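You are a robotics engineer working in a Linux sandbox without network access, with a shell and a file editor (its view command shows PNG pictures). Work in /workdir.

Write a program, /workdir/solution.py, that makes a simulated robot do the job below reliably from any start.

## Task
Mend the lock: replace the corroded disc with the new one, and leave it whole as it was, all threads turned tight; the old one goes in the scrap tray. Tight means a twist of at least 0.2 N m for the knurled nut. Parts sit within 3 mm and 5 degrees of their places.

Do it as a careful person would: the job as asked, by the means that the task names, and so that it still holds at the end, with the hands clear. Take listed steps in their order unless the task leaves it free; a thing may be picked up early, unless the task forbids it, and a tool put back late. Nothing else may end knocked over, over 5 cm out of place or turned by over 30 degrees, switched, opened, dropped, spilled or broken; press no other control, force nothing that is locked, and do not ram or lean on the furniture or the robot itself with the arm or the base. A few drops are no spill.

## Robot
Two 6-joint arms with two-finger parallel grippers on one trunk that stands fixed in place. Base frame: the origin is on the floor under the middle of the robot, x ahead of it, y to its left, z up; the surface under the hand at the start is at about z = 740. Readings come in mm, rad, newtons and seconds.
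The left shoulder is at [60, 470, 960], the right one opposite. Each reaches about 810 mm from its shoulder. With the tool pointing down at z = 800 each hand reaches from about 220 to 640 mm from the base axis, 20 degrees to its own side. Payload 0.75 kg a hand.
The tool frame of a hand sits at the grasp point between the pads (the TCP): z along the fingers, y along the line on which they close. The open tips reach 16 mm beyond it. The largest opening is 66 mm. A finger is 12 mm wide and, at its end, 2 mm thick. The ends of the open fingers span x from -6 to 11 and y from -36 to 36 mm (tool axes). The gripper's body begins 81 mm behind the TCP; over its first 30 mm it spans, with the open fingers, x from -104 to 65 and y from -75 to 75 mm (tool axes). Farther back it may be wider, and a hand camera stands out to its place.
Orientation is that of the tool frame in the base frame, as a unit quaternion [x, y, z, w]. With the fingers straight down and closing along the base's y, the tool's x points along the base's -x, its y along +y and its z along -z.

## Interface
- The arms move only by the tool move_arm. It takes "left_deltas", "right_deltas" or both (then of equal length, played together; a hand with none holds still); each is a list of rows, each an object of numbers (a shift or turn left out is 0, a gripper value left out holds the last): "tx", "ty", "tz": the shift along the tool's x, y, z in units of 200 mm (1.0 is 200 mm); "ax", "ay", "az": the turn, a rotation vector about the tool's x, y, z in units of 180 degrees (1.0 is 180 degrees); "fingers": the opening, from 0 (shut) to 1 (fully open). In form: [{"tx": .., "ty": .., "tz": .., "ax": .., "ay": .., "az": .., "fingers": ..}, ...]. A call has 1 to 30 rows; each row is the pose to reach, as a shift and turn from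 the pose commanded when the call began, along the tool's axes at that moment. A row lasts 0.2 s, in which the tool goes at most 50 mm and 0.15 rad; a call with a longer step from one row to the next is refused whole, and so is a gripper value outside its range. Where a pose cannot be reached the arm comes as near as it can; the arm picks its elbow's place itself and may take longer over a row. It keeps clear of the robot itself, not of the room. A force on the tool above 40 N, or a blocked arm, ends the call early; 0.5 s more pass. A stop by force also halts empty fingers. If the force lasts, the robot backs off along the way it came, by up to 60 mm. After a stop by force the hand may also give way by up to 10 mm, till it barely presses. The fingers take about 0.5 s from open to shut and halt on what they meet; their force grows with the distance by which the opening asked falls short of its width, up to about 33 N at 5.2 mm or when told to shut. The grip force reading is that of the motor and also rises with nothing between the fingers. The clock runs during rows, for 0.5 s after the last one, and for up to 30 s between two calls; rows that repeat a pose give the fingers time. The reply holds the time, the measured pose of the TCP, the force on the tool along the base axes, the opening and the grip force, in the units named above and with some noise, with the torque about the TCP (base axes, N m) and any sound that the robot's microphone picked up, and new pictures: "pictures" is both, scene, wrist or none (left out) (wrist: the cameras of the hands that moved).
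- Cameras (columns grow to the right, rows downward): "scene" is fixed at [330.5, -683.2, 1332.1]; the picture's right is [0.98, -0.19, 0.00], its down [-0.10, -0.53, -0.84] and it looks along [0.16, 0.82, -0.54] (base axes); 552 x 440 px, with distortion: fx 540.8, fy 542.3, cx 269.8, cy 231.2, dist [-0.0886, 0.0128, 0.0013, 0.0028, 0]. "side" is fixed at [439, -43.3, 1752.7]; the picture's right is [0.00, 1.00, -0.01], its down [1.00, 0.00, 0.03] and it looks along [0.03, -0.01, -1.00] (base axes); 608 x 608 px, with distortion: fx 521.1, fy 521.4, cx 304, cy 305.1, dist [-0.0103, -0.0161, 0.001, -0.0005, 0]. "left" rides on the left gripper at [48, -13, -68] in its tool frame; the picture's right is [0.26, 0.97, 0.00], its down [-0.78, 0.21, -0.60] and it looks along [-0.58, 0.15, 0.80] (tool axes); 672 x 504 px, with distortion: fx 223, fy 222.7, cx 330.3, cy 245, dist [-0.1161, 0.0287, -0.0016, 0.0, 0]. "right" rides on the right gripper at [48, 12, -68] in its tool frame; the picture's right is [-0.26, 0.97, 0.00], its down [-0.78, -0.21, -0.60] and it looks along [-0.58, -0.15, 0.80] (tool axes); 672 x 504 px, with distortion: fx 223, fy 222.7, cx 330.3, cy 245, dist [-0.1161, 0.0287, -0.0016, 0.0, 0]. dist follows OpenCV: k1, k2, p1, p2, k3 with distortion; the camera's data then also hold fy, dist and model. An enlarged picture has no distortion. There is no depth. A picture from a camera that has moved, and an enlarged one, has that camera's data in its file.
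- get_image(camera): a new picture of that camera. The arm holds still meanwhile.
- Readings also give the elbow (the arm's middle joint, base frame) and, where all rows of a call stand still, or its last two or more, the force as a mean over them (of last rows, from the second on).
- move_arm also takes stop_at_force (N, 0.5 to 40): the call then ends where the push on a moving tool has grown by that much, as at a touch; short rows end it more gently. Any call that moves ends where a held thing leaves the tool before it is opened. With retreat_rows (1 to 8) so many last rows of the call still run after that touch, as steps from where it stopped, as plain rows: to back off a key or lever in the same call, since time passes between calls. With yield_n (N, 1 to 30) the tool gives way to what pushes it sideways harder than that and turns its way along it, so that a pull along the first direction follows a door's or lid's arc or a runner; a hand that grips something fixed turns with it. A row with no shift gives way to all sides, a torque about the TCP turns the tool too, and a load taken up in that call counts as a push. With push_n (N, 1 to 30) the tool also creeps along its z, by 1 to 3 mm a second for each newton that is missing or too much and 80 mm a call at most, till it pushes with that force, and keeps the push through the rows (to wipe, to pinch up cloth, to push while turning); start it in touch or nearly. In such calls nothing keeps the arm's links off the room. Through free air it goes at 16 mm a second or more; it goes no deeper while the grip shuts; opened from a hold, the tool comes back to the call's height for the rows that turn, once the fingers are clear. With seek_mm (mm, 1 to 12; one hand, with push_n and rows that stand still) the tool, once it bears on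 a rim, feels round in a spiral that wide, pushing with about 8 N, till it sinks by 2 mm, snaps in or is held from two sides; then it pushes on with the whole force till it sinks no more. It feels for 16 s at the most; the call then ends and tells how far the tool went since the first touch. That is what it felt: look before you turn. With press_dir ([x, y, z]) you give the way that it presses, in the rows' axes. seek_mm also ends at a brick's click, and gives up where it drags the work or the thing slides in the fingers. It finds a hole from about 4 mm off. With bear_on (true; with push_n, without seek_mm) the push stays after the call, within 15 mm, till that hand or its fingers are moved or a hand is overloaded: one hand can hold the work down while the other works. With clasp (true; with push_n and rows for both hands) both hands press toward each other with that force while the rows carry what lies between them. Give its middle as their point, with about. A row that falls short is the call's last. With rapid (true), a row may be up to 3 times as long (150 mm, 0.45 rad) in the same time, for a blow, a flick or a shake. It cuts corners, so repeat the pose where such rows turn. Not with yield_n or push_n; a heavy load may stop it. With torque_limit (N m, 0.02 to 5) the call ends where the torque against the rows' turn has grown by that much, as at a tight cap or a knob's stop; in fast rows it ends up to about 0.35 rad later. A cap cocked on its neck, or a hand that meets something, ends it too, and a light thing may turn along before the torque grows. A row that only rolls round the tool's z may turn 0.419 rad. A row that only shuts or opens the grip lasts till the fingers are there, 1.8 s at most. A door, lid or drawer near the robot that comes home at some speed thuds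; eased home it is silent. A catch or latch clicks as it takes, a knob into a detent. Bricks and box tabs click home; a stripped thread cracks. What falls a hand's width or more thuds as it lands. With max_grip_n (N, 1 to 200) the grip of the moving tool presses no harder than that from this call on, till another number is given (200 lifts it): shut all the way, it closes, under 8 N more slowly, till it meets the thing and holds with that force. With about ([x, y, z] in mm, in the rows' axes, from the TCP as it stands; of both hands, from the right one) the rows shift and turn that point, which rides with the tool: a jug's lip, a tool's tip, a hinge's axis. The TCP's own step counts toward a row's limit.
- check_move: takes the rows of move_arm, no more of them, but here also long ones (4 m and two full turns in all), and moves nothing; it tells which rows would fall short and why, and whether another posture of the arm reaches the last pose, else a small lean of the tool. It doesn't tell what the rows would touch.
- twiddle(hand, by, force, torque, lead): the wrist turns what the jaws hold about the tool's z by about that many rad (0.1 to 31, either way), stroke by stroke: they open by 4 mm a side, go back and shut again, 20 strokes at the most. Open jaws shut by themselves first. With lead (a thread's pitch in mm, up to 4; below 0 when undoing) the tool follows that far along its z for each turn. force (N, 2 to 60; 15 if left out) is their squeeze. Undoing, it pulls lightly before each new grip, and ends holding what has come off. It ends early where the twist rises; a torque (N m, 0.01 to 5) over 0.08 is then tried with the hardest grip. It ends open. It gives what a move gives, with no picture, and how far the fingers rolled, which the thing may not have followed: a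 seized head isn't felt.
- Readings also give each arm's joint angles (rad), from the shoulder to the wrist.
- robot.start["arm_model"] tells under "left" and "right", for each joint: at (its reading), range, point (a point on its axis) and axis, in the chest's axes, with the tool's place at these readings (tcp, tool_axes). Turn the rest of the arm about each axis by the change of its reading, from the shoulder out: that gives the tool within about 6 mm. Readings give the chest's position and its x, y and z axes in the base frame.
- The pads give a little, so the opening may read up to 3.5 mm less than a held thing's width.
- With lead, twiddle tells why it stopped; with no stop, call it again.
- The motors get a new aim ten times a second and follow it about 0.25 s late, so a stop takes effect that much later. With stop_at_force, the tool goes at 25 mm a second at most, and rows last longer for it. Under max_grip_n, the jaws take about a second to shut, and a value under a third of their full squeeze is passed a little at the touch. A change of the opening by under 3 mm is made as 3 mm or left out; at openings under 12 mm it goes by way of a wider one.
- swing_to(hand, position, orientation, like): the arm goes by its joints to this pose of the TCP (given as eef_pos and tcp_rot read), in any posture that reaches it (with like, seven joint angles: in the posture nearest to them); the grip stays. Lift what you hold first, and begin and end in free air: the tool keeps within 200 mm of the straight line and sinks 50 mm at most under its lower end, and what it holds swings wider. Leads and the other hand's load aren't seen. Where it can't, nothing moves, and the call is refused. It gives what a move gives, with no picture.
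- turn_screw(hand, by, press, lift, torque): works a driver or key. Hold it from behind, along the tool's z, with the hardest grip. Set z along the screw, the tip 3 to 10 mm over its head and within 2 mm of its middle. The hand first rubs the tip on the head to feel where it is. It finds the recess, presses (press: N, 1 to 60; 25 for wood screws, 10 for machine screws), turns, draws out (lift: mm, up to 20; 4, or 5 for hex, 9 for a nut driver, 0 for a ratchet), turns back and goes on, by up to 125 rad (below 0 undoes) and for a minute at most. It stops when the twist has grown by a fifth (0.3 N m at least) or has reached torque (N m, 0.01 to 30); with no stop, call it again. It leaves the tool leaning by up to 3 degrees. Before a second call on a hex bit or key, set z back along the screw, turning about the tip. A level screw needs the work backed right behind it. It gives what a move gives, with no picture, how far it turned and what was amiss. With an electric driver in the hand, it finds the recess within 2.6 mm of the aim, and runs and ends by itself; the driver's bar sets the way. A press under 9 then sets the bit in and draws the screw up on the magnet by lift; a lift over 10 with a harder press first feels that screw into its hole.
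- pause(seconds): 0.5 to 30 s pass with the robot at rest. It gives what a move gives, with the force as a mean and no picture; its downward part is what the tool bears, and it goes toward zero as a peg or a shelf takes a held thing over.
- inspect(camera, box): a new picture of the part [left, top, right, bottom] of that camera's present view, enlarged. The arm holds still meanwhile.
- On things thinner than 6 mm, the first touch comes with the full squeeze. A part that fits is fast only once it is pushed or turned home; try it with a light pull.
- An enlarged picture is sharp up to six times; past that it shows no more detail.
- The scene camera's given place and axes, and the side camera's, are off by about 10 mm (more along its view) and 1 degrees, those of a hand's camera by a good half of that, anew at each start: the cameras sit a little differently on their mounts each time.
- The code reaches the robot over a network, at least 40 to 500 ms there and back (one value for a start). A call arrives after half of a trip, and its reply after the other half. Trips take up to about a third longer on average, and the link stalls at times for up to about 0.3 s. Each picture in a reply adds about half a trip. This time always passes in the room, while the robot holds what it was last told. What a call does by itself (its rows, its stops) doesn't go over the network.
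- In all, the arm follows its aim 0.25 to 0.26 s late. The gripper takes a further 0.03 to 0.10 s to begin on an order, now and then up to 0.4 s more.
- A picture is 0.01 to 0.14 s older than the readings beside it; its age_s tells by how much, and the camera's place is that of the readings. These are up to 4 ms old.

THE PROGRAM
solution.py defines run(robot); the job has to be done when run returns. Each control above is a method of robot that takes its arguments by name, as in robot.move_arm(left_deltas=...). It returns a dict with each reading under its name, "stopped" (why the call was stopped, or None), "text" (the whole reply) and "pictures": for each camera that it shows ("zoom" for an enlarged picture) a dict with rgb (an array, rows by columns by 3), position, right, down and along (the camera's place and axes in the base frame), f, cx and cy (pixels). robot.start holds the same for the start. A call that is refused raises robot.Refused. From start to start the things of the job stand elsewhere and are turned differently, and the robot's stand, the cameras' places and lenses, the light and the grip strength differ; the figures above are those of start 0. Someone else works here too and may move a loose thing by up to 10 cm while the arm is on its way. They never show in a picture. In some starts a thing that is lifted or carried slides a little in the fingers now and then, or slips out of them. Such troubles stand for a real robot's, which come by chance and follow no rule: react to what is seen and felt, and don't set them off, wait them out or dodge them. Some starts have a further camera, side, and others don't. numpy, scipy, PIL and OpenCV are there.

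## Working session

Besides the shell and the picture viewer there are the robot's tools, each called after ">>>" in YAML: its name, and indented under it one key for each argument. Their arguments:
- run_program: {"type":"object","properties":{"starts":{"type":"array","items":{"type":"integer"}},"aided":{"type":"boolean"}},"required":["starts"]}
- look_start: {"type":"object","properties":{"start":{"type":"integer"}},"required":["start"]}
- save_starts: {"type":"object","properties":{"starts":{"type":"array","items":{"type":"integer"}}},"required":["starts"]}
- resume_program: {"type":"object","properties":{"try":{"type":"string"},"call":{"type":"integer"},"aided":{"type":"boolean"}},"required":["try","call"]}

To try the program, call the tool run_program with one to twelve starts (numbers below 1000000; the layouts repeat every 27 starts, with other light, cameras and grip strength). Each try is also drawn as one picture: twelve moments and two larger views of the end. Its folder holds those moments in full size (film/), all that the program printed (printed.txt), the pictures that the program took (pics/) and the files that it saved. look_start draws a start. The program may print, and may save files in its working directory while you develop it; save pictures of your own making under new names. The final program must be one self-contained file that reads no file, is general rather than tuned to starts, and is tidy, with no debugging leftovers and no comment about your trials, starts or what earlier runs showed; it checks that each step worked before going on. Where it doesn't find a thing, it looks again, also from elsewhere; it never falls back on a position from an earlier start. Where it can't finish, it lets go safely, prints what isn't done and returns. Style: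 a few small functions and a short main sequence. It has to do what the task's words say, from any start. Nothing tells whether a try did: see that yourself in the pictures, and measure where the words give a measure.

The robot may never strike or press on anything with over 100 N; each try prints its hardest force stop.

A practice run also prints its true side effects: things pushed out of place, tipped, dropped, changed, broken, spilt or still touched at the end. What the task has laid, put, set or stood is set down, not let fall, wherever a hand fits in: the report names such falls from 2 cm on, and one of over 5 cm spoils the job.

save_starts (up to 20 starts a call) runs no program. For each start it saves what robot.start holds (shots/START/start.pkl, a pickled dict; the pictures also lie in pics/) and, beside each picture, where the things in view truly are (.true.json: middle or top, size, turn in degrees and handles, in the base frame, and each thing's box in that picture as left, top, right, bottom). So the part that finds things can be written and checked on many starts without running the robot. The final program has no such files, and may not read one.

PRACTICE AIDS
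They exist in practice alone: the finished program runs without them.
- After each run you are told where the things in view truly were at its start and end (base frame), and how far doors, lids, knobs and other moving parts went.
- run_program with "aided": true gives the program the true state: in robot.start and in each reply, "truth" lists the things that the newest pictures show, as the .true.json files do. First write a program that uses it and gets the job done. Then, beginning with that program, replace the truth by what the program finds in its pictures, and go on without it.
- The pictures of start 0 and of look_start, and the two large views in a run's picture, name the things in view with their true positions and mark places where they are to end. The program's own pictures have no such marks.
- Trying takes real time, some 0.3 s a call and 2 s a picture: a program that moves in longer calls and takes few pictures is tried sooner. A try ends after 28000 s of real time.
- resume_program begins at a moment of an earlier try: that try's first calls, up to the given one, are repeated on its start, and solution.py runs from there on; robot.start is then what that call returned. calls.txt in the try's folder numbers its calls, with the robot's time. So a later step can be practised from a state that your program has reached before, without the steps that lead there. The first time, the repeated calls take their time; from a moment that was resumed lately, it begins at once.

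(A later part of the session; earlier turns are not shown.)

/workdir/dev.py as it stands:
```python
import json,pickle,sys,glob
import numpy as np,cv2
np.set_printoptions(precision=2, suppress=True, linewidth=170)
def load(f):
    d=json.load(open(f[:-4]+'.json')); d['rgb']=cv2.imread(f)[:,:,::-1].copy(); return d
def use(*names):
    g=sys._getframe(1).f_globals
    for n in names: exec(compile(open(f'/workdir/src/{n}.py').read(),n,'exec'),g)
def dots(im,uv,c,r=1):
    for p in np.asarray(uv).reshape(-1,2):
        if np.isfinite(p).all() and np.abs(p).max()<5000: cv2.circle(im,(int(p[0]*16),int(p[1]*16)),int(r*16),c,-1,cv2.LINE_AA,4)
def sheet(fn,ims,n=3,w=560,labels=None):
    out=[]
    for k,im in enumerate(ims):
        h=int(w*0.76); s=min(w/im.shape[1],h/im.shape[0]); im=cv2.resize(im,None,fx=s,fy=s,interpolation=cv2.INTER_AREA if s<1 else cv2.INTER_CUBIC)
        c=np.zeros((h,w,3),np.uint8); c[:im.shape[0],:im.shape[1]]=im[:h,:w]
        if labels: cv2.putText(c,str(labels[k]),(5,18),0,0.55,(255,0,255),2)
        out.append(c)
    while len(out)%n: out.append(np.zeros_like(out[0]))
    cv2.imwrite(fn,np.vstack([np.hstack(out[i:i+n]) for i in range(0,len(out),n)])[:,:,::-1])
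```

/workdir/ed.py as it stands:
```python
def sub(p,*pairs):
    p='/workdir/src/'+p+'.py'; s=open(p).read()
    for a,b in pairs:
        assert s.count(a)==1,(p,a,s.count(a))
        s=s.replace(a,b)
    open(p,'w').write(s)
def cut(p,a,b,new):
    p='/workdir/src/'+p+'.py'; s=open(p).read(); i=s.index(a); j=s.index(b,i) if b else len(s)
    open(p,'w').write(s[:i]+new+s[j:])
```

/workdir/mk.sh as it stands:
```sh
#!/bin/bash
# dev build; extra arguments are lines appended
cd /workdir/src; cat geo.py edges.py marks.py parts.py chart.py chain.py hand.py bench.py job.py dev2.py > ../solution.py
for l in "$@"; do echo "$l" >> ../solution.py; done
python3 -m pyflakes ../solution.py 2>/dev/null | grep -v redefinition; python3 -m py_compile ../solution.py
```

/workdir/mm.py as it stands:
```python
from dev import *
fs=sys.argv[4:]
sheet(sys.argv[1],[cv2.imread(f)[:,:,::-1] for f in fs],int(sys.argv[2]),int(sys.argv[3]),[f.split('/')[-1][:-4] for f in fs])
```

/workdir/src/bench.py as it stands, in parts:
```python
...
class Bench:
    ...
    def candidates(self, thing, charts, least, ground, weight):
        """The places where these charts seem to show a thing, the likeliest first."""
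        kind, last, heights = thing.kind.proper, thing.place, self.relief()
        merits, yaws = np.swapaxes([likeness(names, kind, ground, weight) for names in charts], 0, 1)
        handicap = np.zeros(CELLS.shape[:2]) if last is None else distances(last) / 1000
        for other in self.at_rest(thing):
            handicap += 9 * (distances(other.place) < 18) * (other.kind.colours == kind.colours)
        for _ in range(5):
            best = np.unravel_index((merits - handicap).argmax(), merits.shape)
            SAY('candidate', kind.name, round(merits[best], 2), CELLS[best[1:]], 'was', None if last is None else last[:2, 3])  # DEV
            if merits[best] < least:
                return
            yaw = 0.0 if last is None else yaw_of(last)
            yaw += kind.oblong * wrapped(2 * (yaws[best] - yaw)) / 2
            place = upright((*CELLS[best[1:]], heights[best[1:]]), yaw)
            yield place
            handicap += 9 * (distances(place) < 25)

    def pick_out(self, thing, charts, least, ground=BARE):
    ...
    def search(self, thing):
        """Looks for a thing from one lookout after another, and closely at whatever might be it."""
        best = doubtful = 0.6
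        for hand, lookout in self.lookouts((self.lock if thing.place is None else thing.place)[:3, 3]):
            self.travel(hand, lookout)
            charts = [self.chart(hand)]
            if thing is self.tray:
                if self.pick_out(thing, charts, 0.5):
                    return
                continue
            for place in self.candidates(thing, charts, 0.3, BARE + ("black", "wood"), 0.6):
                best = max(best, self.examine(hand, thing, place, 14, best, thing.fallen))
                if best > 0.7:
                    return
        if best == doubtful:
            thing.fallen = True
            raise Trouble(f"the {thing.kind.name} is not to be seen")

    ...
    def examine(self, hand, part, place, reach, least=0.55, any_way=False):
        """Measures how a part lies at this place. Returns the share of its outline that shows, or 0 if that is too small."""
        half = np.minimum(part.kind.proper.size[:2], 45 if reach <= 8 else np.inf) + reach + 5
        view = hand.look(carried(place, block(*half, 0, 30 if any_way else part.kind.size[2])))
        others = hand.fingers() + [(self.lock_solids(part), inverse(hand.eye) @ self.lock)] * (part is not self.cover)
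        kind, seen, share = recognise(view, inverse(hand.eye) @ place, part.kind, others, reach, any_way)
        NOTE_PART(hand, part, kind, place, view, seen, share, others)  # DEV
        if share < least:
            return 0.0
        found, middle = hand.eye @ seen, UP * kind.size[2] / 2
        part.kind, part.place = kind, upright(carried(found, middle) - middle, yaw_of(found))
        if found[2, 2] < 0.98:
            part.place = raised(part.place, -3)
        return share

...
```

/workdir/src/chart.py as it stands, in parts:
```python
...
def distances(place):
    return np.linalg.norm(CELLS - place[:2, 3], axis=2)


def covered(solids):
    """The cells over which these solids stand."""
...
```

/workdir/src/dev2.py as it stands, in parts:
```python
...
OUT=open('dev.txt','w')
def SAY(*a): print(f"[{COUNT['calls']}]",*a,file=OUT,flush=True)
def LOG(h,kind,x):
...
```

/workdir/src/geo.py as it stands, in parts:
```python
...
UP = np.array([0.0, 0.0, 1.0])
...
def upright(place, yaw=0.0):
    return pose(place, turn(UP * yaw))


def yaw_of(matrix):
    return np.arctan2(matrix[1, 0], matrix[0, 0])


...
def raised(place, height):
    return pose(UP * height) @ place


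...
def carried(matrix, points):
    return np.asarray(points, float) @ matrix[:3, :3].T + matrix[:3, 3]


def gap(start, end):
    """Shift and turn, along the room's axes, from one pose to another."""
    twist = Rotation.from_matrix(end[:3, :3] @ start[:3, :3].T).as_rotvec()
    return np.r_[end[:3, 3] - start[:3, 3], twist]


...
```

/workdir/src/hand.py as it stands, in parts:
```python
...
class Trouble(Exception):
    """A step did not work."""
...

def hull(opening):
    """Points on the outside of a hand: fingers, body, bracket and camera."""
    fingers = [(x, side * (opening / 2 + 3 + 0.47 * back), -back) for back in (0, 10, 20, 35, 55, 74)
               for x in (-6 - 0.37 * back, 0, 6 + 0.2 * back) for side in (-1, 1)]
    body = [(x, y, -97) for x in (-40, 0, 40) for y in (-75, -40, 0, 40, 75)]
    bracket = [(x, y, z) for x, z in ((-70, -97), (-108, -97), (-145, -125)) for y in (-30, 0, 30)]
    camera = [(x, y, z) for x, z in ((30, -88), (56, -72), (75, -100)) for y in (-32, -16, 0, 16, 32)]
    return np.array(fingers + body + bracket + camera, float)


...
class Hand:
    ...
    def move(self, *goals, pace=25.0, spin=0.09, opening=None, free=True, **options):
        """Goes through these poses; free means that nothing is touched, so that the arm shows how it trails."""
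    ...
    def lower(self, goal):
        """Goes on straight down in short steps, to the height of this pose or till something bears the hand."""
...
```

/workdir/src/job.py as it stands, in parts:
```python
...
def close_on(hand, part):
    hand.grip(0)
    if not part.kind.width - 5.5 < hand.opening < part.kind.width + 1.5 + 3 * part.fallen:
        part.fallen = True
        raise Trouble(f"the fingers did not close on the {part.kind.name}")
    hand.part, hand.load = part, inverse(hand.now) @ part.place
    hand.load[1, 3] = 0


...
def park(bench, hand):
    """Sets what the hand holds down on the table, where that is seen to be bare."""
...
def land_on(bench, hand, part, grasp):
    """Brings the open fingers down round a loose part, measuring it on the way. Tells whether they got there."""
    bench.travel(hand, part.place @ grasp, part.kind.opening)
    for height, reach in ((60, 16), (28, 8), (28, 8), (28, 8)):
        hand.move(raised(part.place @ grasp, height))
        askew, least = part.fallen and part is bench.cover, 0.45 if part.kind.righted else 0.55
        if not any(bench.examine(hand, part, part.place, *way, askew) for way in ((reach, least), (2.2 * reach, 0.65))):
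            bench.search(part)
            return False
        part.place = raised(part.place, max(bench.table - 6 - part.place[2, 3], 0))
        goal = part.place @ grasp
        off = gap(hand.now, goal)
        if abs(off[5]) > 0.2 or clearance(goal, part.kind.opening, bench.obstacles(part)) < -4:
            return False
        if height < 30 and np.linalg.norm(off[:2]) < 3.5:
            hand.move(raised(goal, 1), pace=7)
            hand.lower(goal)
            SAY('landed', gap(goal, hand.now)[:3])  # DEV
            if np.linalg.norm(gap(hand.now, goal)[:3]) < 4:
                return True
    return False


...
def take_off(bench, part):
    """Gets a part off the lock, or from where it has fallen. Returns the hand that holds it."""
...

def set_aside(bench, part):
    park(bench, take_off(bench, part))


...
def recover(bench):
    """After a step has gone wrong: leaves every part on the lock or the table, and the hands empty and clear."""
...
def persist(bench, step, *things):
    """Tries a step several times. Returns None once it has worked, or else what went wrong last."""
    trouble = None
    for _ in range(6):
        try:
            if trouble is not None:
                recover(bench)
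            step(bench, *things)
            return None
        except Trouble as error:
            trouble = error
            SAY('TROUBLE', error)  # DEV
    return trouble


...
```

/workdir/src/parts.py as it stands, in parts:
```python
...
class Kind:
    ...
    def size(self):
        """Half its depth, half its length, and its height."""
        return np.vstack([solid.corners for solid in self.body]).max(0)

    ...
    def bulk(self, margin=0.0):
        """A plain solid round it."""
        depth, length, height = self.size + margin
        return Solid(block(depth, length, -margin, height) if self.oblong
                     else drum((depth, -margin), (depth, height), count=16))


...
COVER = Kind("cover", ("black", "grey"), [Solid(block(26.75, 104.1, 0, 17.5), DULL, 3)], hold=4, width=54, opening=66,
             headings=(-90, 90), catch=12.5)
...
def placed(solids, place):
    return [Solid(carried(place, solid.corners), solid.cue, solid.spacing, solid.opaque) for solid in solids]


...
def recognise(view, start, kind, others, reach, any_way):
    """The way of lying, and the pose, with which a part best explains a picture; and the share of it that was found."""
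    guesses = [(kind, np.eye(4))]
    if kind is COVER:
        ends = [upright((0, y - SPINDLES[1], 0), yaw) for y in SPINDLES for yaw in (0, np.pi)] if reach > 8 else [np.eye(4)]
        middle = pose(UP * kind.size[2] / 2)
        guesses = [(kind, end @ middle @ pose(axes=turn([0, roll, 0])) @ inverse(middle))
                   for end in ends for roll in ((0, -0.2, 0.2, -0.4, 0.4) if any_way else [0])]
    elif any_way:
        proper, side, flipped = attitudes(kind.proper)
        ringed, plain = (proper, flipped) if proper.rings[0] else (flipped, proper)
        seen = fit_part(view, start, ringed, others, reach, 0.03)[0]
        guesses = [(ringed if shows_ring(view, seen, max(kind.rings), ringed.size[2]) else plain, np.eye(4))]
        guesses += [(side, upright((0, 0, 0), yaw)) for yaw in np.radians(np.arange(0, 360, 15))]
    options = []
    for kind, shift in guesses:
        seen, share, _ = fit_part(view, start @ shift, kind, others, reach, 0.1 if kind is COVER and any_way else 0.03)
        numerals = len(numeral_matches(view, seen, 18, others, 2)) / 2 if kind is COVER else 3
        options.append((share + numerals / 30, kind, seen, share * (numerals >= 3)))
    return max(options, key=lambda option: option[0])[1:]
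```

```bash
cd /workdir; head -70 runs/038_start319/dev.txt | cut -c1-200
```

```text
[199] ===== 6 take off the cover t 473.2 real 453
[202] candidate cover 0.44 [462.  18.] was [464.3  24.2]
[203]   examine cover up 0.81 [12.5  2.7  5.3] [ 0.1 24.5 -3.1] at [474.5  20.7 779.2] -1.0 T[485.  21. 787.] z768.0 y-90.0 t24
[203] grasp cover left 1.9 -91.0 0.3
[207]   examine cover up 0.77 [0.6 2.2 6.9] [ 0.7 25.2  0. ] at [478.7  22.7 782.4] -1.0 T[485.  21. 787.] z768.0 y-90.0 t24
[209]   examine cover up 0.0 [  3.1  -2.9 -12.4] [0.8 0.9 0.3] at [485.5  19.8 766.2] -0.7 T[485.  21. 787.] z768.0 y-90.0 t24
[210]   examine cover up 0.0 [  1.1 -25.5  -6.6] [ -34.9    1.8 -176.1] at [483.5  -2.9 771.9] 179.7 T[485.  21. 787.] z768.0 y-90.0 t24
[214] candidate cover 0.45 [488.  16.] was [482.4  22.6]
[215]   examine cover up 0.83 [-13.8   4.9   5.2] [ 1.  24.5  0.9] at [474.2  20.9 779.2] -1.0 T[485.  21. 787.] z768.0 y-90.0 t24
[219]   examine cover up 0.76 [0.7 1.9 7. ] [ 0.7 25.3  0.1] at [478.6  22.7 782.4] -0.9 T[485.  21. 787.] z768.0 y-90.0 t24
[221]   examine cover up 0.0 [ 7.  -3.9 -8.6] [  0.5 -23.8   0.1] at [489.3  18.7 769.9] -1.0 T[485.  21. 787.] z768.0 y-90.0 t24
[222]   examine cover up 0.0 [  0.7 -19.5  -5.4] [ -38.4    1.6 -175.5] at [483.    3.2 773.2] 179.6 T[485.  21. 787.] z768.0 y-90.0 t24
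[226] candidate cover 0.45 [488.  16.] was [482.3  22.6]
[227]   examine cover up 0.82 [-13.7   4.8   5.3] [ 1.  24.5  0.8] at [474.3  20.8 779.3] -1.1 T[485.  21. 787.] z768.0 y-90.0 t24
[231]   examine cover up 0.76 [0.9 2.  7. ] [ 0.7 25.3  0.1] at [478.8  22.7 782.5] -0.9 T[485.  21. 787.] z768.0 y-90.0 t24
[233]   examine cover up 0.0 [ 1.2 -6.9 -9.3] [ 0.7 14.1  0.1] at [483.8  15.7 769.4] -0.8 T[485.  21. 787.] z768.0 y-90.0 t24
[234]   examine cover up 0.0 [  0.7 -25.1  -7. ] [ -35.5    1.9 -176. ] at [483.3  -2.5 771.7] 179.7 T[485.  21. 787.] z768.0 y-90.0 t24
[238] candidate cover 0.44 [488.  16.] was [482.6  22.6]
[239]   examine cover up 0.83 [-13.8   5.    5.3] [ 1.  24.5  0.9] at [474.2  21.  779.2] -1.1 T[485.  21. 787.] z768.0 y-90.0 t24
[243]   examine cover up 0.77 [0.9 1.9 7.1] [ 0.7 25.3  0.1] at [478.7  22.8 782.6] -0.9 T[485.  21. 787.] z768.0 y-90.0 t24
[245]   examine cover up 0.0 [  3.   -2.9 -12.4] [0.8 1.7 0.3] at [485.4  19.7 766.4] -0.6 T[485.  21. 787.] z768.0 y-90.0 t24
[246]   examine cover up 0.0 [  1.1 -25.2  -7. ] [ -35.7    1.9 -176. ] at [483.5  -2.5 771.7] 179.7 T[485.  21. 787.] z768.0 y-90.0 t24
[250] candidate cover 0.44 [488.  16.] was [482.4  22.7]
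[251]   examine cover up 0.82 [-13.9   4.9   5.1] [ 1.  24.5  0.9] at [474.1  20.9 779.1] -1.1 T[485.  21. 787.] z768.0 y-90.0 t24
[255]   examine cover up 0.77 [1.  1.9 7.3] [ 0.7 25.3  0. ] at [478.8  22.7 782.5] -1.0 T[485.  21. 787.] z768.0 y-90.0 t24
[257]   examine cover up 0.68 [-3.3 -0.   3.9] [ 0.7 25.3  0.1] at [479.2  22.6 782.6] -0.9 T[485.  21. 787.] z768.0 y-90.0 t24
[258] landed [ 0.6  0.4 -0. ]
[262]   load cover 0.27 1.0 [ 1.1  3.8 -0.2] [-3.3 -2.9  3.8] w 54.6
[262]   load cover 0.77 1.0 [ 0.5  6.1 -8.9] [0.8 0.5 0.4] w 54.6
[262] park cover 4.8 (array([316. , 336. , 741.7]), np.float64(139.0))
[263] !! left t 738.8 [359.2 265.8 871.9] F [ 0.2  0.3 -0.1] w 0.0 stopped in row 23 (left hand): the held thing left the tool; the commanded pose is now the measured one []
[263] TROUBLE the left arm was stopped: stopped in row 23 (left hand): the held thing left the tool; the commanded pose is now the measured one
[269] candidate cover 0.93 [338. 366.] was [353.5 264.6]
[270]   examine cover up 0.0 [ 0.1 -0.6 -0.5] [ 3.4  2.9 -1.1] at [338.1 365.4 741.2] 124.9 T[343. 363. 749.] z740.0 y36.0 t180
[270] candidate cover 0.77 [358. 382.] was [353.5 264.6]
[271]   examine cover up 0.0 [-20.6 -16.4  -4.7] [ 0.3  1.  -1. ] at [337.4 365.6 737. ] 125.0 T[343. 363. 749.] z740.0 y36.0 t180
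[271] candidate cover 0.69 [318. 350.] was [353.5 264.6]
[272]   examine cover up 0.0 [22.8 18.2 -5.9] [  1.2   0.6 179. ] at [340.8 368.2 735.7] -55.0 T[343. 363. 749.] z740.0 y36.0 t180
[272] candidate cover 0.69 [380. 394.] was [353.5 264.6]
[273]   examine cover up 0.0 [-42.6 -28.3  -4.6] [ 0.6  1.3 -1. ] at [337.4 365.7 737. ] 125.0 T[343. 363. 749.] z740.0 y36.0 t180
[273] candidate cover 0.59 [296. 336.] was [353.5 264.6]
[274]   examine cover up 0.0 [42.  29.4 -0.2] [ 3.8  3.2 -1.1] at [338.  365.4 741.4] 124.9 T[343. 363. 749.] z740.0 y36.0 t180
[277] candidate cover 0.64 [450.  30.] was [353.5 264.6]
[278]   examine cover up 0.0 [  8.7  -6.6 -19.1] [  -1.5    1.9 -179.6] at [458.7  23.4 754.8] -1.6 T[343. 363. 749.] z740.0 y36.0 t180
[278] candidate cover 0.43 [352. 366.] was [353.5 264.6]
[279]   examine cover up 0.0 [-9.   0.3  3.3] [-0.1  0.8 -5.4] at [343.  366.3 745. ] 124.6 T[343. 363. 749.] z740.0 y36.0 t180
[279] candidate cover 0.44 [372. 384.] was [353.5 264.6]
[280]   examine cover up 0.0 [-29.4 -18.6   4.3] [-0.5 -0.1 -5.7] at [342.6 365.4 746. ] 124.3 T[343. 363. 749.] z740.0 y36.0 t180
[280] candidate cover 0.44 [392. 400.] was [353.5 264.6]
[281]   examine cover up 0.0 [-48.9 -33.3   2.8] [ 0.   1.  -5.4] at [343.1 366.7 744.5] 124.6 T[343. 363. 749.] z740.0 y36.0 t180
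[281] candidate cover 0.44 [412. 418.] was [353.5 264.6]
[282]   examine cover up 0.0 [-47.2 -34.2   4.8] [19.8 16.2 -5.4] at [364.8 383.8 746.5] 124.3 T[343. 363. 749.] z740.0 y36.0 t180
[285] candidate cover 0.96 [340. 368.] was [353.5 264.6]
[286]   examine cover up 0.0 [ 0.1  1.4 -5. ] [ 5.6  4.2 -1.4] at [340.1 369.4 736.6] 124.6 T[343. 363. 749.] z740.0 y36.0 t180
[286] candidate cover 0.77 [320. 352.] was [353.5 264.6]
[287]   examine cover up 0.0 [19.3 18.2 -4.5] [ 9.   6.6 -1.4] at [339.3 370.2 737.2] 124.6 T[343. 363. 749.] z740.0 y36.0 t180
[287] candidate cover 0.76 [362. 382.] was [353.5 264.6]
[288]   examine cover up 0.0 [-22.7 -12.6  -2.8] [ 9.7  7.9 -1.3] at [339.3 369.4 738.9] 124.6 T[343. 363. 749.] z740.0 y36.0 t180
[288] candidate cover 0.64 [298. 338.] was [353.5 264.6]
[289]   examine cover up 0.0 [43.6 29.1 -3.4] [-15.4 -11.2  -1.6] at [341.6 367.1 738.3] 124.4 T[343. 363. 749.] z740.0 y36.0 t180
[289] candidate cover 0.67 [382. 398.] was [353.5 264.6]
[290]   examine cover up 0.0 [-42.3 -27.6  -5.7] [ 7.8  5.8 -1.4] at [339.7 370.4 735.9] 124.6 T[343. 363. 749.] z740.0 y36.0 t180
[295] candidate cover 0.58 [446.  20.] was [353.5 264.6]
[296]   examine cover up 0.0 [ 5.3 -1.3 -9. ] [ 41.2  -1.1 174.3] at [451.3  18.7 765. ] 1.4 T[343. 363. 749.] z740.0 y36.0 t180
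[296] candidate cover 0.52 [446. -22.] was [353.5 264.6]
[297]   examine cover up 0.0 [ 6.1 39.7 -9.9] [ -38.7   -1.9 -174. ] at [452.1  17.7 764. ] -0.6 T[343. 363. 749.] z740.0 y36.0 t180
[297] candidate cover 0.39 [446.  56.] was [353.5 264.6]
[298]   examine cover up 0.0 [  5.6 -53.3  -8. ] [ 39.4   3.4 173.3] at [451.6   2.7 766. ] -0.7 T[343. 363. 749.] z740.0 y36.0 t180
[298] candidate cover 0.48 [446. -48.] was [353.5 264.6]
[299]   examine cover up 0.0 [ 5.1 54.  -7.3] [ 1.5 27.4  2.9] at [451.1   6.  766.6] -178.7 T[343. 363. 749.] z740.0 y36.0 t180
```

```bash
cd /workdir && cat > an57.py <<'E'
import pickle,glob,os,re,numpy as np,collections
np.set_printoptions(precision=0,suppress=True,linewidth=200)
n=0; rows=[]
for r in sorted(glob.glob('runs/0[234][0-9]_*')):
    if not os.path.exists(r+'/dev.txt') or r[5:8]<'026' or r[5:8] in('029','031','032','034','035'): continue
    n+=1; step=None; log=None
    for l in open(r+'/dev.txt'):
        if '=====' in l: step=int(l.split()[2])
        if '!!' in l and 'left the tool' in l:
            log=log or pickle.load(open(r+'/log.pkl','rb')); c=int(l[1:l.find(']')]); e=next(x for x in log if x['call']==c)
            nm={'new disc':'disc','cover':'lock cover','nut':'knurled nut','knob':'lock knob'}.get(e['part'],e['part'])
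            T=[t for x in log if c+1<x['call']<c+12 for t in (x['truth'] or []) if t['name']==nm and 'centre' in t]
            T=sorted(T,key=lambda t:np.linalg.norm(np.array(t['centre'][:2])-e['now'][:2,3]))[:1]
            print(r[5:],step,e['part'],e['now'][:3,3],[(np.array(t['centre']),t['tilt']) for t in T])
print(n)
E
python3 an57.py; ls -la --time-style=full-iso runs/038_start319/dev.txt; tail -2 runs/038_start319/dev.txt
```

```text
028_start212 11 nut [466.   0. 795.] [(array([467.,  -2., 797.]), 0)]
028_start212 11 nut [382. 191. 837.] [(array([361., 121., 747.]), 180)]
028_start213 11 nut [478. -72. 796.] [(array([467., -52., 797.]), 0)]
028_start215 5 nut [468. -52. 835.] [(array([461., -61., 803.]), 90)]
028_start217 9 new disc [265. -31. 770.] [(array([260., -27., 746.]), 0)]
030_start227 11 nut [468. -52. 802.] [(array([461., -36., 797.]), 0)]
030_start231 5 nut [ 314. -238.  817.] []
030_start231 9 new disc [ 543. -144.  769.] [(array([ 545., -140.,  746.]), 0)]
033_start253 5 nut [ 367. -179.  759.] [(array([ 363., -193.,  747.]), 0)]
033_start256 9 new disc [ 445. -194.  829.] [(array([ 436., -233.,  746.]), 180)]
033_start262 9 new disc [ 615. -210.  771.] [(array([ 614., -213.,  746.]), 0)]
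036_start302 6 cover [464.  19. 807.] [(array([467.,  23., 781.]), 0)]
036_start302 8 corroded disc [463.  46. 808.] [(array([467.,  48., 779.]), 0)]
036_start306 11 nut [467. -50. 804.] [(array([467., -51., 802.]), 0)]
036_start309 11 nut [465. -53. 832.] [(array([467., -51., 803.]), 0)]
036_start319 6 cover [464.  28. 874.] [(array([485.,  21., 787.]), 24)]
036_start329 11 nut [ 327. -228.  771.] [(array([ 326., -233.,  747.]), 0)]
036_start340 5 nut [ 344. -211.  835.] [(array([ 285., -221.,  747.]), 0)]
036_start340 5 nut [ 364. -182.  784.] [(array([ 362., -184.,  747.]), 0)]
036_start340 11 nut [471. -48. 807.] [(array([467., -52., 802.]), 0)]
037_start351 6 cover [466.  24. 873.] [(array([467.,  23., 781.]), 0)]
037_start351 8 corroded disc [467.  47. 804.] [(array([467.,  49., 779.]), 0)]
037_start356 5 nut [ 316. -229.  775.] [(array([ 360., -222.,  747.]), 180)]
037_start363 11 nut [ 386. -181.  774.] [(array([ 385., -176.,  747.]), 0)]
037_start373 9 new disc [247.  58. 779.] [(array([249.,  58., 746.]), 0)]
037_start373 9 new disc [246.  61. 837.] [(array([279.,  55., 746.]), 0)]
038_start319 6 cover [359. 266. 872.] [(array([343., 363., 749.]), 180)]
70
-rw-r--r-- 1 agent agent 44276 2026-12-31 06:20:39.813599360 +0000 runs/038_start319/dev.txt
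[688] TROUBLE the cover is not to be seen
[696] END real 5413
```

```bash
cd /workdir && P=runs/038_start319; python3 mm.py v/a.png 3 560 $P/d0207_*.jpg $P/d0209_*.jpg $P/d0257_*.jpg $P/d0261_*.jpg $P/d0262_*.jpg $P/d0270_*.jpg 2>&1 | tail -1
```

```text
TypeError: 'NoneType' object is not subscriptable
```

View /workdir/v/a.png

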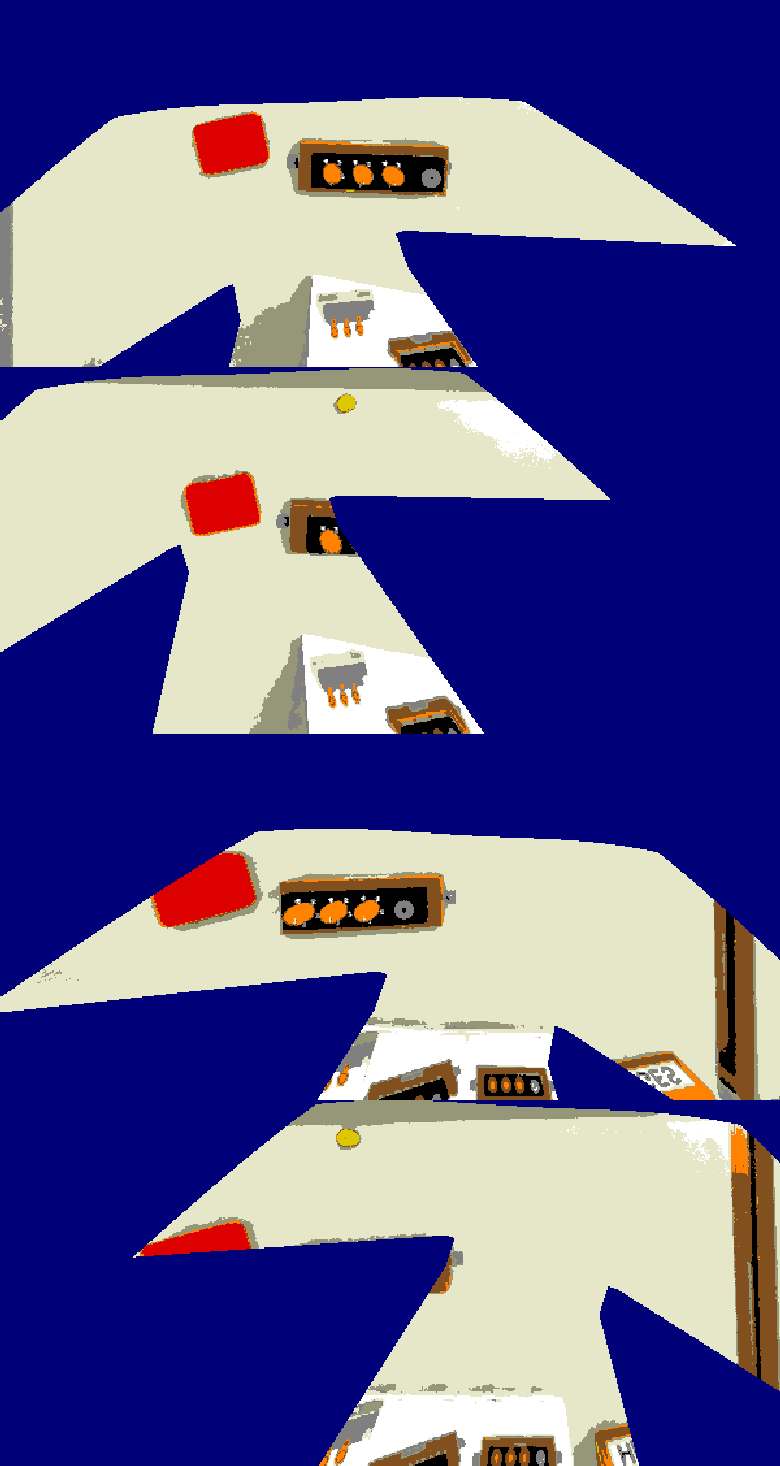

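```bash
cd /workdir && P=runs/038_start319; python3 mm.py v/b.png 3 560 $P/d0207_*.jpg $P/d0209_*.jpg $P/d0257_*.jpg $P/d0262_*.jpg $P/d0270_*.jpg
```

```text
(no output)
```

View /workdir/v/b.png

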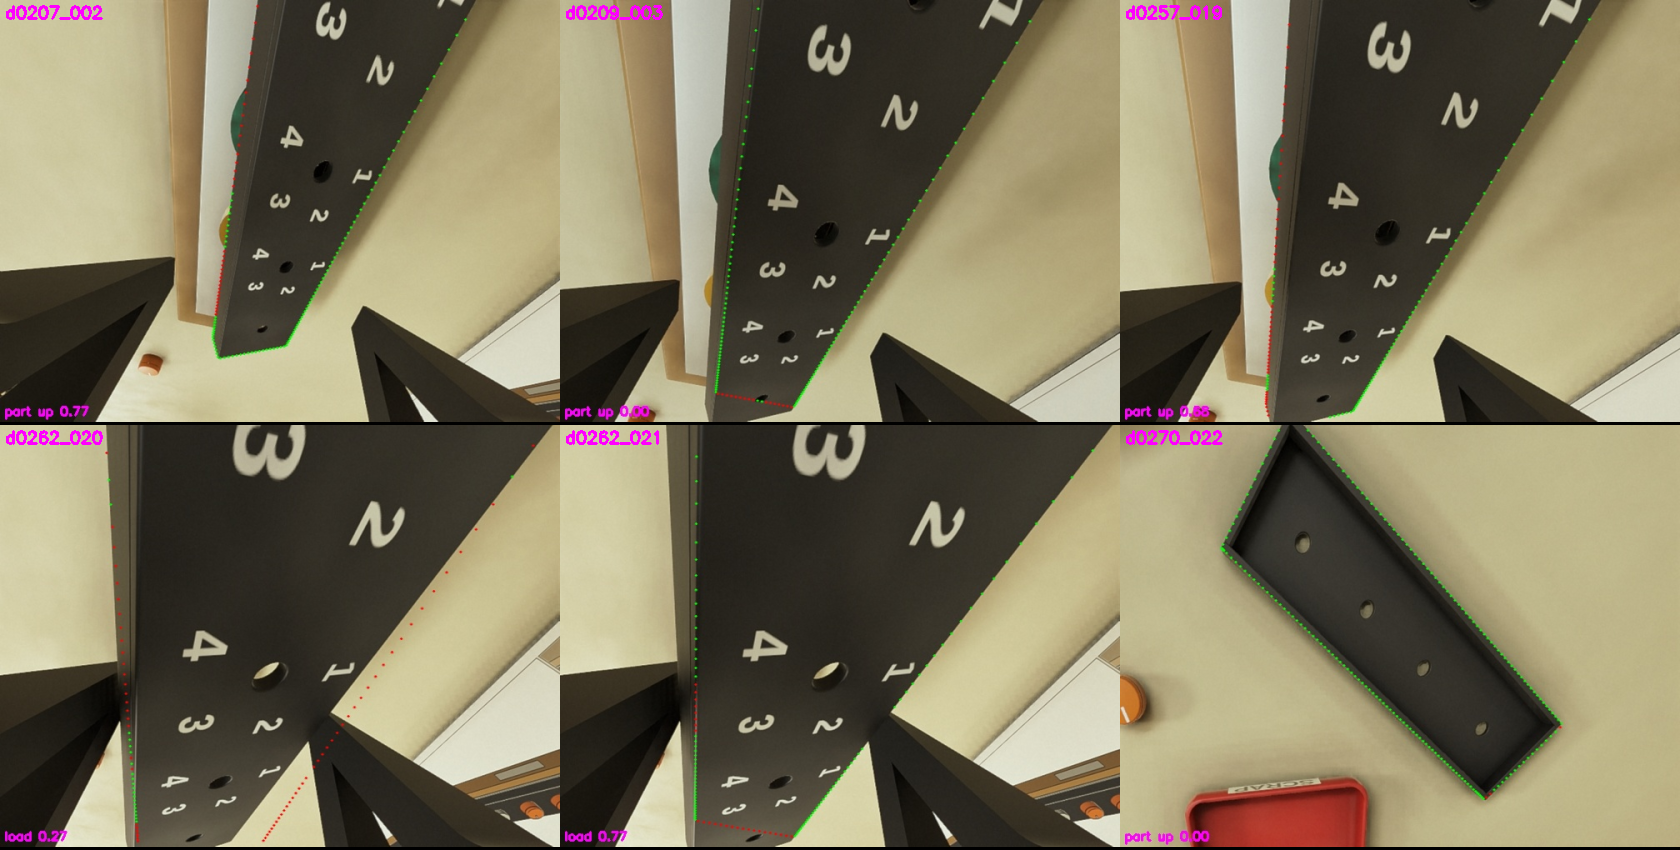

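```bash
cd /workdir && cat > /tmp/e.py <<'E'
from ed import *
sub('parts',('''        options.append((share + numerals / 30, kind, seen, share * (numerals >= 3)))''','''        share *= numerals >= 3
        options.append((share + numerals / 30, kind, seen, share))'''))
sub('bench',('''        found, middle = hand.eye @ seen, UP * kind.size[2] / 2
        part.kind, part.place = kind, upright(carried(found, middle) - middle, yaw_of(found))
        if found[2, 2] < 0.98:
            part.place = raised(part.place, -3)
''','''        found, middle = hand.eye @ seen, UP * kind.size[2] / 2
        askew = kind is COVER and found[2, 2] < 0.98
        part.kind, part.place = kind, found if askew else upright(carried(found, middle) - middle, yaw_of(found))
'''),('''            handicap += 9 * (distances(place) < 25)
''','''            handicap += 9 * covered(placed([kind.bulk(10)], place))
'''),('''            raise Trouble(f"the {thing.kind.name} is not to be seen")''','''            raise Lost(f"the {thing.kind.name} is not to be seen")'''))
sub('hand',('''def hull(opening):''','''class Lost(Trouble):
    """A thing was looked for all over the table, in vain."""


def hull(opening):'''))
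sub('job',(''' + 1.5 + 3 * part.fallen:''',''' + 1.5:'''),
('''        hand.move(raised(part.place @ grasp, height))
''','''        hand.move(part.place @ raised(grasp, height))
'''),('''        off = gap(hand.now, goal)
        if abs(off[5]) > 0.2 or''','''        off = gap(hand.now, part.place @ raised(grasp, height))
        if abs(off[5]) > 0.2 or'''),('''            hand.move(raised(goal, 1), pace=7)
            hand.lower(goal)
            SAY('landed', gap(goal, hand.now)[:3])  # DEV
            if np''','''            hand.move(part.place @ raised(grasp, 1), pace=7)
            hand.lower(goal)
            SAY('landed', gap(goal, hand.now)[:3])  # DEV
            if np'''),
('''    trouble = None
    for _ in range(6):
        try:
            if trouble is not None:
                recover(bench)
''','''    trouble, patience = None, 6
    while patience > 0:
        try:
            if trouble is not None:
                recover(bench)
'''),('''            trouble = error
''','''            trouble, patience = error, patience - (3 if isinstance(error, Lost) else 1)
'''))
E
PYTHONPATH=. python3 /tmp/e.py && ./mk.sh "RESUME=('036_start319',6)" "STOP_AT=8" "def PATCH(b):
    b.cover.fitted=False; b.cover.fallen=True; b.busy=None
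    for h in b.hands: h.swing(h.easy_aim(h.joints_for(station(h,*RESTS[0]),h.joints)))
_say=SAY
def SAY(*a):
    _say(*a)
    if time.time()-COUNT['t0']>1500 and a[0]!='END real': raise SystemExit"; sed -n '/^def land_on/,/^def pick_up/p' src/job.py
```

```text
def land_on(bench, hand, part, grasp):
    """Brings the open fingers down round a loose part, measuring it on the way. Tells whether they got there."""
    bench.travel(hand, part.place @ grasp, part.kind.opening)
    for height, reach in ((60, 16), (28, 8), (28, 8), (28, 8)):
        hand.move(part.place @ raised(grasp, height))
        askew, least = part.fallen and part is bench.cover, 0.45 if part.kind.righted else 0.55
        if not any(bench.examine(hand, part, part.place, *way, askew) for way in ((reach, least), (2.2 * reach, 0.65))):
            bench.search(part)
            return False
        part.place = raised(part.place, max(bench.table - 6 - part.place[2, 3], 0))
        goal = part.place @ grasp
        off = gap(hand.now, part.place @ raised(grasp, height))
        if abs(off[5]) > 0.2 or clearance(goal, part.kind.opening, bench.obstacles(part)) < -4:
            return False
        if height < 30 and np.linalg.norm(off[:2]) < 3.5:
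            hand.move(part.place @ raised(grasp, 1), pace=7)
            hand.lower(goal)
            SAY('landed', gap(goal, hand.now)[:3])  # DEV
            if np.linalg.norm(gap(hand.now, goal)[:3]) < 4:
                return True
    return False


def pick_up(bench, part):
```

>>> resume_program:
  try: "036_start319"
  call: 255
  aided: true

```text
start 319: the program ran to its end; ended at 626 s after 68 calls; force stops 0; side effects: none; picture: runs/039_start319/film.png
truly, at the start (base frame, mm): disc middle [249.0, 56.0, 746.0], turned -113.0 degrees; lock cover middle [467.0, 22.0, 781.0], turned -90.0 degrees; knurled nut middle [467.0, -52.0, 797.0], turned -90.0 degrees; lock knob middle [467.0, 95.0, 799.0], turned -90.0 degrees; lock knob middle [467.0, 49.0, 799.0], turned -90.0 degrees; lock knob middle [467.0, 3.0, 799.0], turned -90.0 degrees; scrap top [434.0, 269.0, 744.0], turned -104.0 degrees; scrap tray middle [434.0, 269.0, 751.0], turned -104.0 degrees
truly, at the end (base frame, mm): disc middle [467.0, 95.0, 779.0], turned -90.0 degrees; disc middle [249.0, 56.0, 746.0], turned -113.0 degrees; disc middle [467.0, 2.0, 779.0], turned -90.0 degrees; lock cover middle [571.0, 357.0, 749.0], turned -31.0 degrees; knurled nut middle [353.0, -156.0, 747.0], turned 74.0 degrees; lock knob middle [317.0, 202.0, 748.0], turned -90.0 degrees; lock knob middle [329.0, 130.0, 748.0], turned -89.0 degrees; lock knob middle [384.0, -231.0, 748.0], turned -172.0 degrees; corroded disc middle [467.0, 48.0, 779.0], turned -90.0 degrees; scrap top [434.0, 269.0, 744.0], turned -104.0 degrees; scrap tray middle [434.0, 269.0, 751.0], turned -104.0 degrees; leaflet middle [797.0, -77.0, 873.0], turned -82.0 degrees
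```

```bash
cd /workdir; cat runs/039_start319/dev.txt | cut -c1-200
```

```text
[199] ===== 6 take off the cover t 473.2 real 337
[202] candidate cover 0.44 [462.  18.] was [464.3  24.2]
[203]   examine cover up 0.82 [12.5  2.7  5.3] [ 0.1 24.5 -3.1] at [474.5  20.7 779.2] -1.0 T[485.  21. 787.] z768.0 y-90.0 t24
[203] grasp cover left 1.9 -91.0 0.3
[203] grasp cover left 9.4 -72.0 0.7
[207]   examine cover up 0.99 [6.3 3.3 6.7] [ 0.3  1.3 -0.1] at [480.8  24.1 786. ] -1.0 T[485.  21. 787.] z768.0 y-90.0 t24
[209]   examine cover up 0.93 [ 1.1 -0.6 -0.1] [ 0.  -0.   0.2] at [481.9  23.4 785.9] -0.8 T[485.  21. 787.] z768.0 y-90.0 t24
[211] landed [ 0.5  0.7 -0.4]
[215]   load cover 0.51 1.0 [ 0.1 -1.5  0.3] [ 0.1 -0.3  0.1] w 53.4
[215] park cover 5.6 (array([328. , 348. , 741.7]), np.float64(139.0))
[218] TROUBLE the left arm refused a move: it found no way there; nothing moved
[221] park cover 5.6 (array([328. , 348. , 741.7]), np.float64(139.0))
[229] set down cover [ 2.  -2.2  7.8] [-5.7  3.2 15. ]
[236] candidate cover 0.95 [328. 342.] was [330.  345.8]
[237]   examine cover up 1.0 [ 1.9 -1.5 -0.9] [-0.8 -0.7 -0.3] at [329.9 340.5 740.8] 137.7 T[336. 341. 749.] z740.0 y49.0 t0
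[241]   examine cover up 1.0 [ 1.9  3.6 -0.6] [0.7 0.2 0.9] at [331.7 344.2 740.2] 138.6 T[336. 341. 749.] z740.0 y49.0 t0
[243]   examine cover up 1.0 [-0.   0.4  0.1] [1.  0.1 0.1] at [331.7 344.5 740.3] 138.8 T[336. 341. 749.] z740.0 y49.0 t0
[245] landed [ 0.2 -0.3 -0.4]
[249]   load cover 0.94 1.0 [-0.   0.1 -0.1] [ 1.1 -0.1  0.1] w 53.4
[249] park cover 4.9 (array([568. , 360. , 741.7]), np.float64(59.0))
[257] set down cover [ 0.5 -0.5 -0.5] [-3.7  1.1  9.6]
[260] ===== 7 find the corroded disc t 618.7 real 494
[260] grasp disc left 0.6 -68.0 0.15
[264]   sight l 12 0.9 [-2.2 -0.2 -0.2] [ 0.1 -2.5  0.2]
[265] greens [-0.2  0.3 -0.2]
[265] ===== 8 lay the corroded disc in the tray t None real 500
[265] END real 500
```

```bash
cd /workdir && cat > /tmp/e.py <<'E'
from ed import *
sub('job',('''def set_aside(bench, part):
    park(bench, take_off(bench, part))''','''def set_aside(bench, part):
    if part.fitted or part.fallen:
        park(bench, take_off(bench, part))'''))
sub('dev2',('''def SAY(*a): print(f"[{COUNT['calls']}]",*a,file=OUT,flush=True)''','''def SAY(*a):
    print(f"[{COUNT['calls']}]",*a,file=OUT,flush=True)
    if time.time()-COUNT['t0']>LIMIT and a[0]!='END real': print('OUT OF TIME'); raise SystemExit
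LIMIT=3300'''))
E
PYTHONPATH=. python3 /tmp/e.py && ./mk.sh && grep -h "END real" runs/037_*/dev.txt | tr '\n' ' '; python3 -c "print([ (s,s%27) for s in (319,359,381,382,384,385,388,390,392,393,396,403)])"
```

```text
[630] END real 1744 [687] END real 1558 [588] END real 1330 [641] END real 1638 [791] END real 1950 [903] END real 2186 [52] END real 94 [659] END real 1752 [661] END real 1505 [630] END real 1593 [749] END real 1819 [735] END real 1597 [(319, 22), (359, 8), (381, 3), (382, 4), (384, 6), (385, 7), (388, 10), (390, 12), (392, 14), (393, 15), (396, 18), (403, 25)]
```

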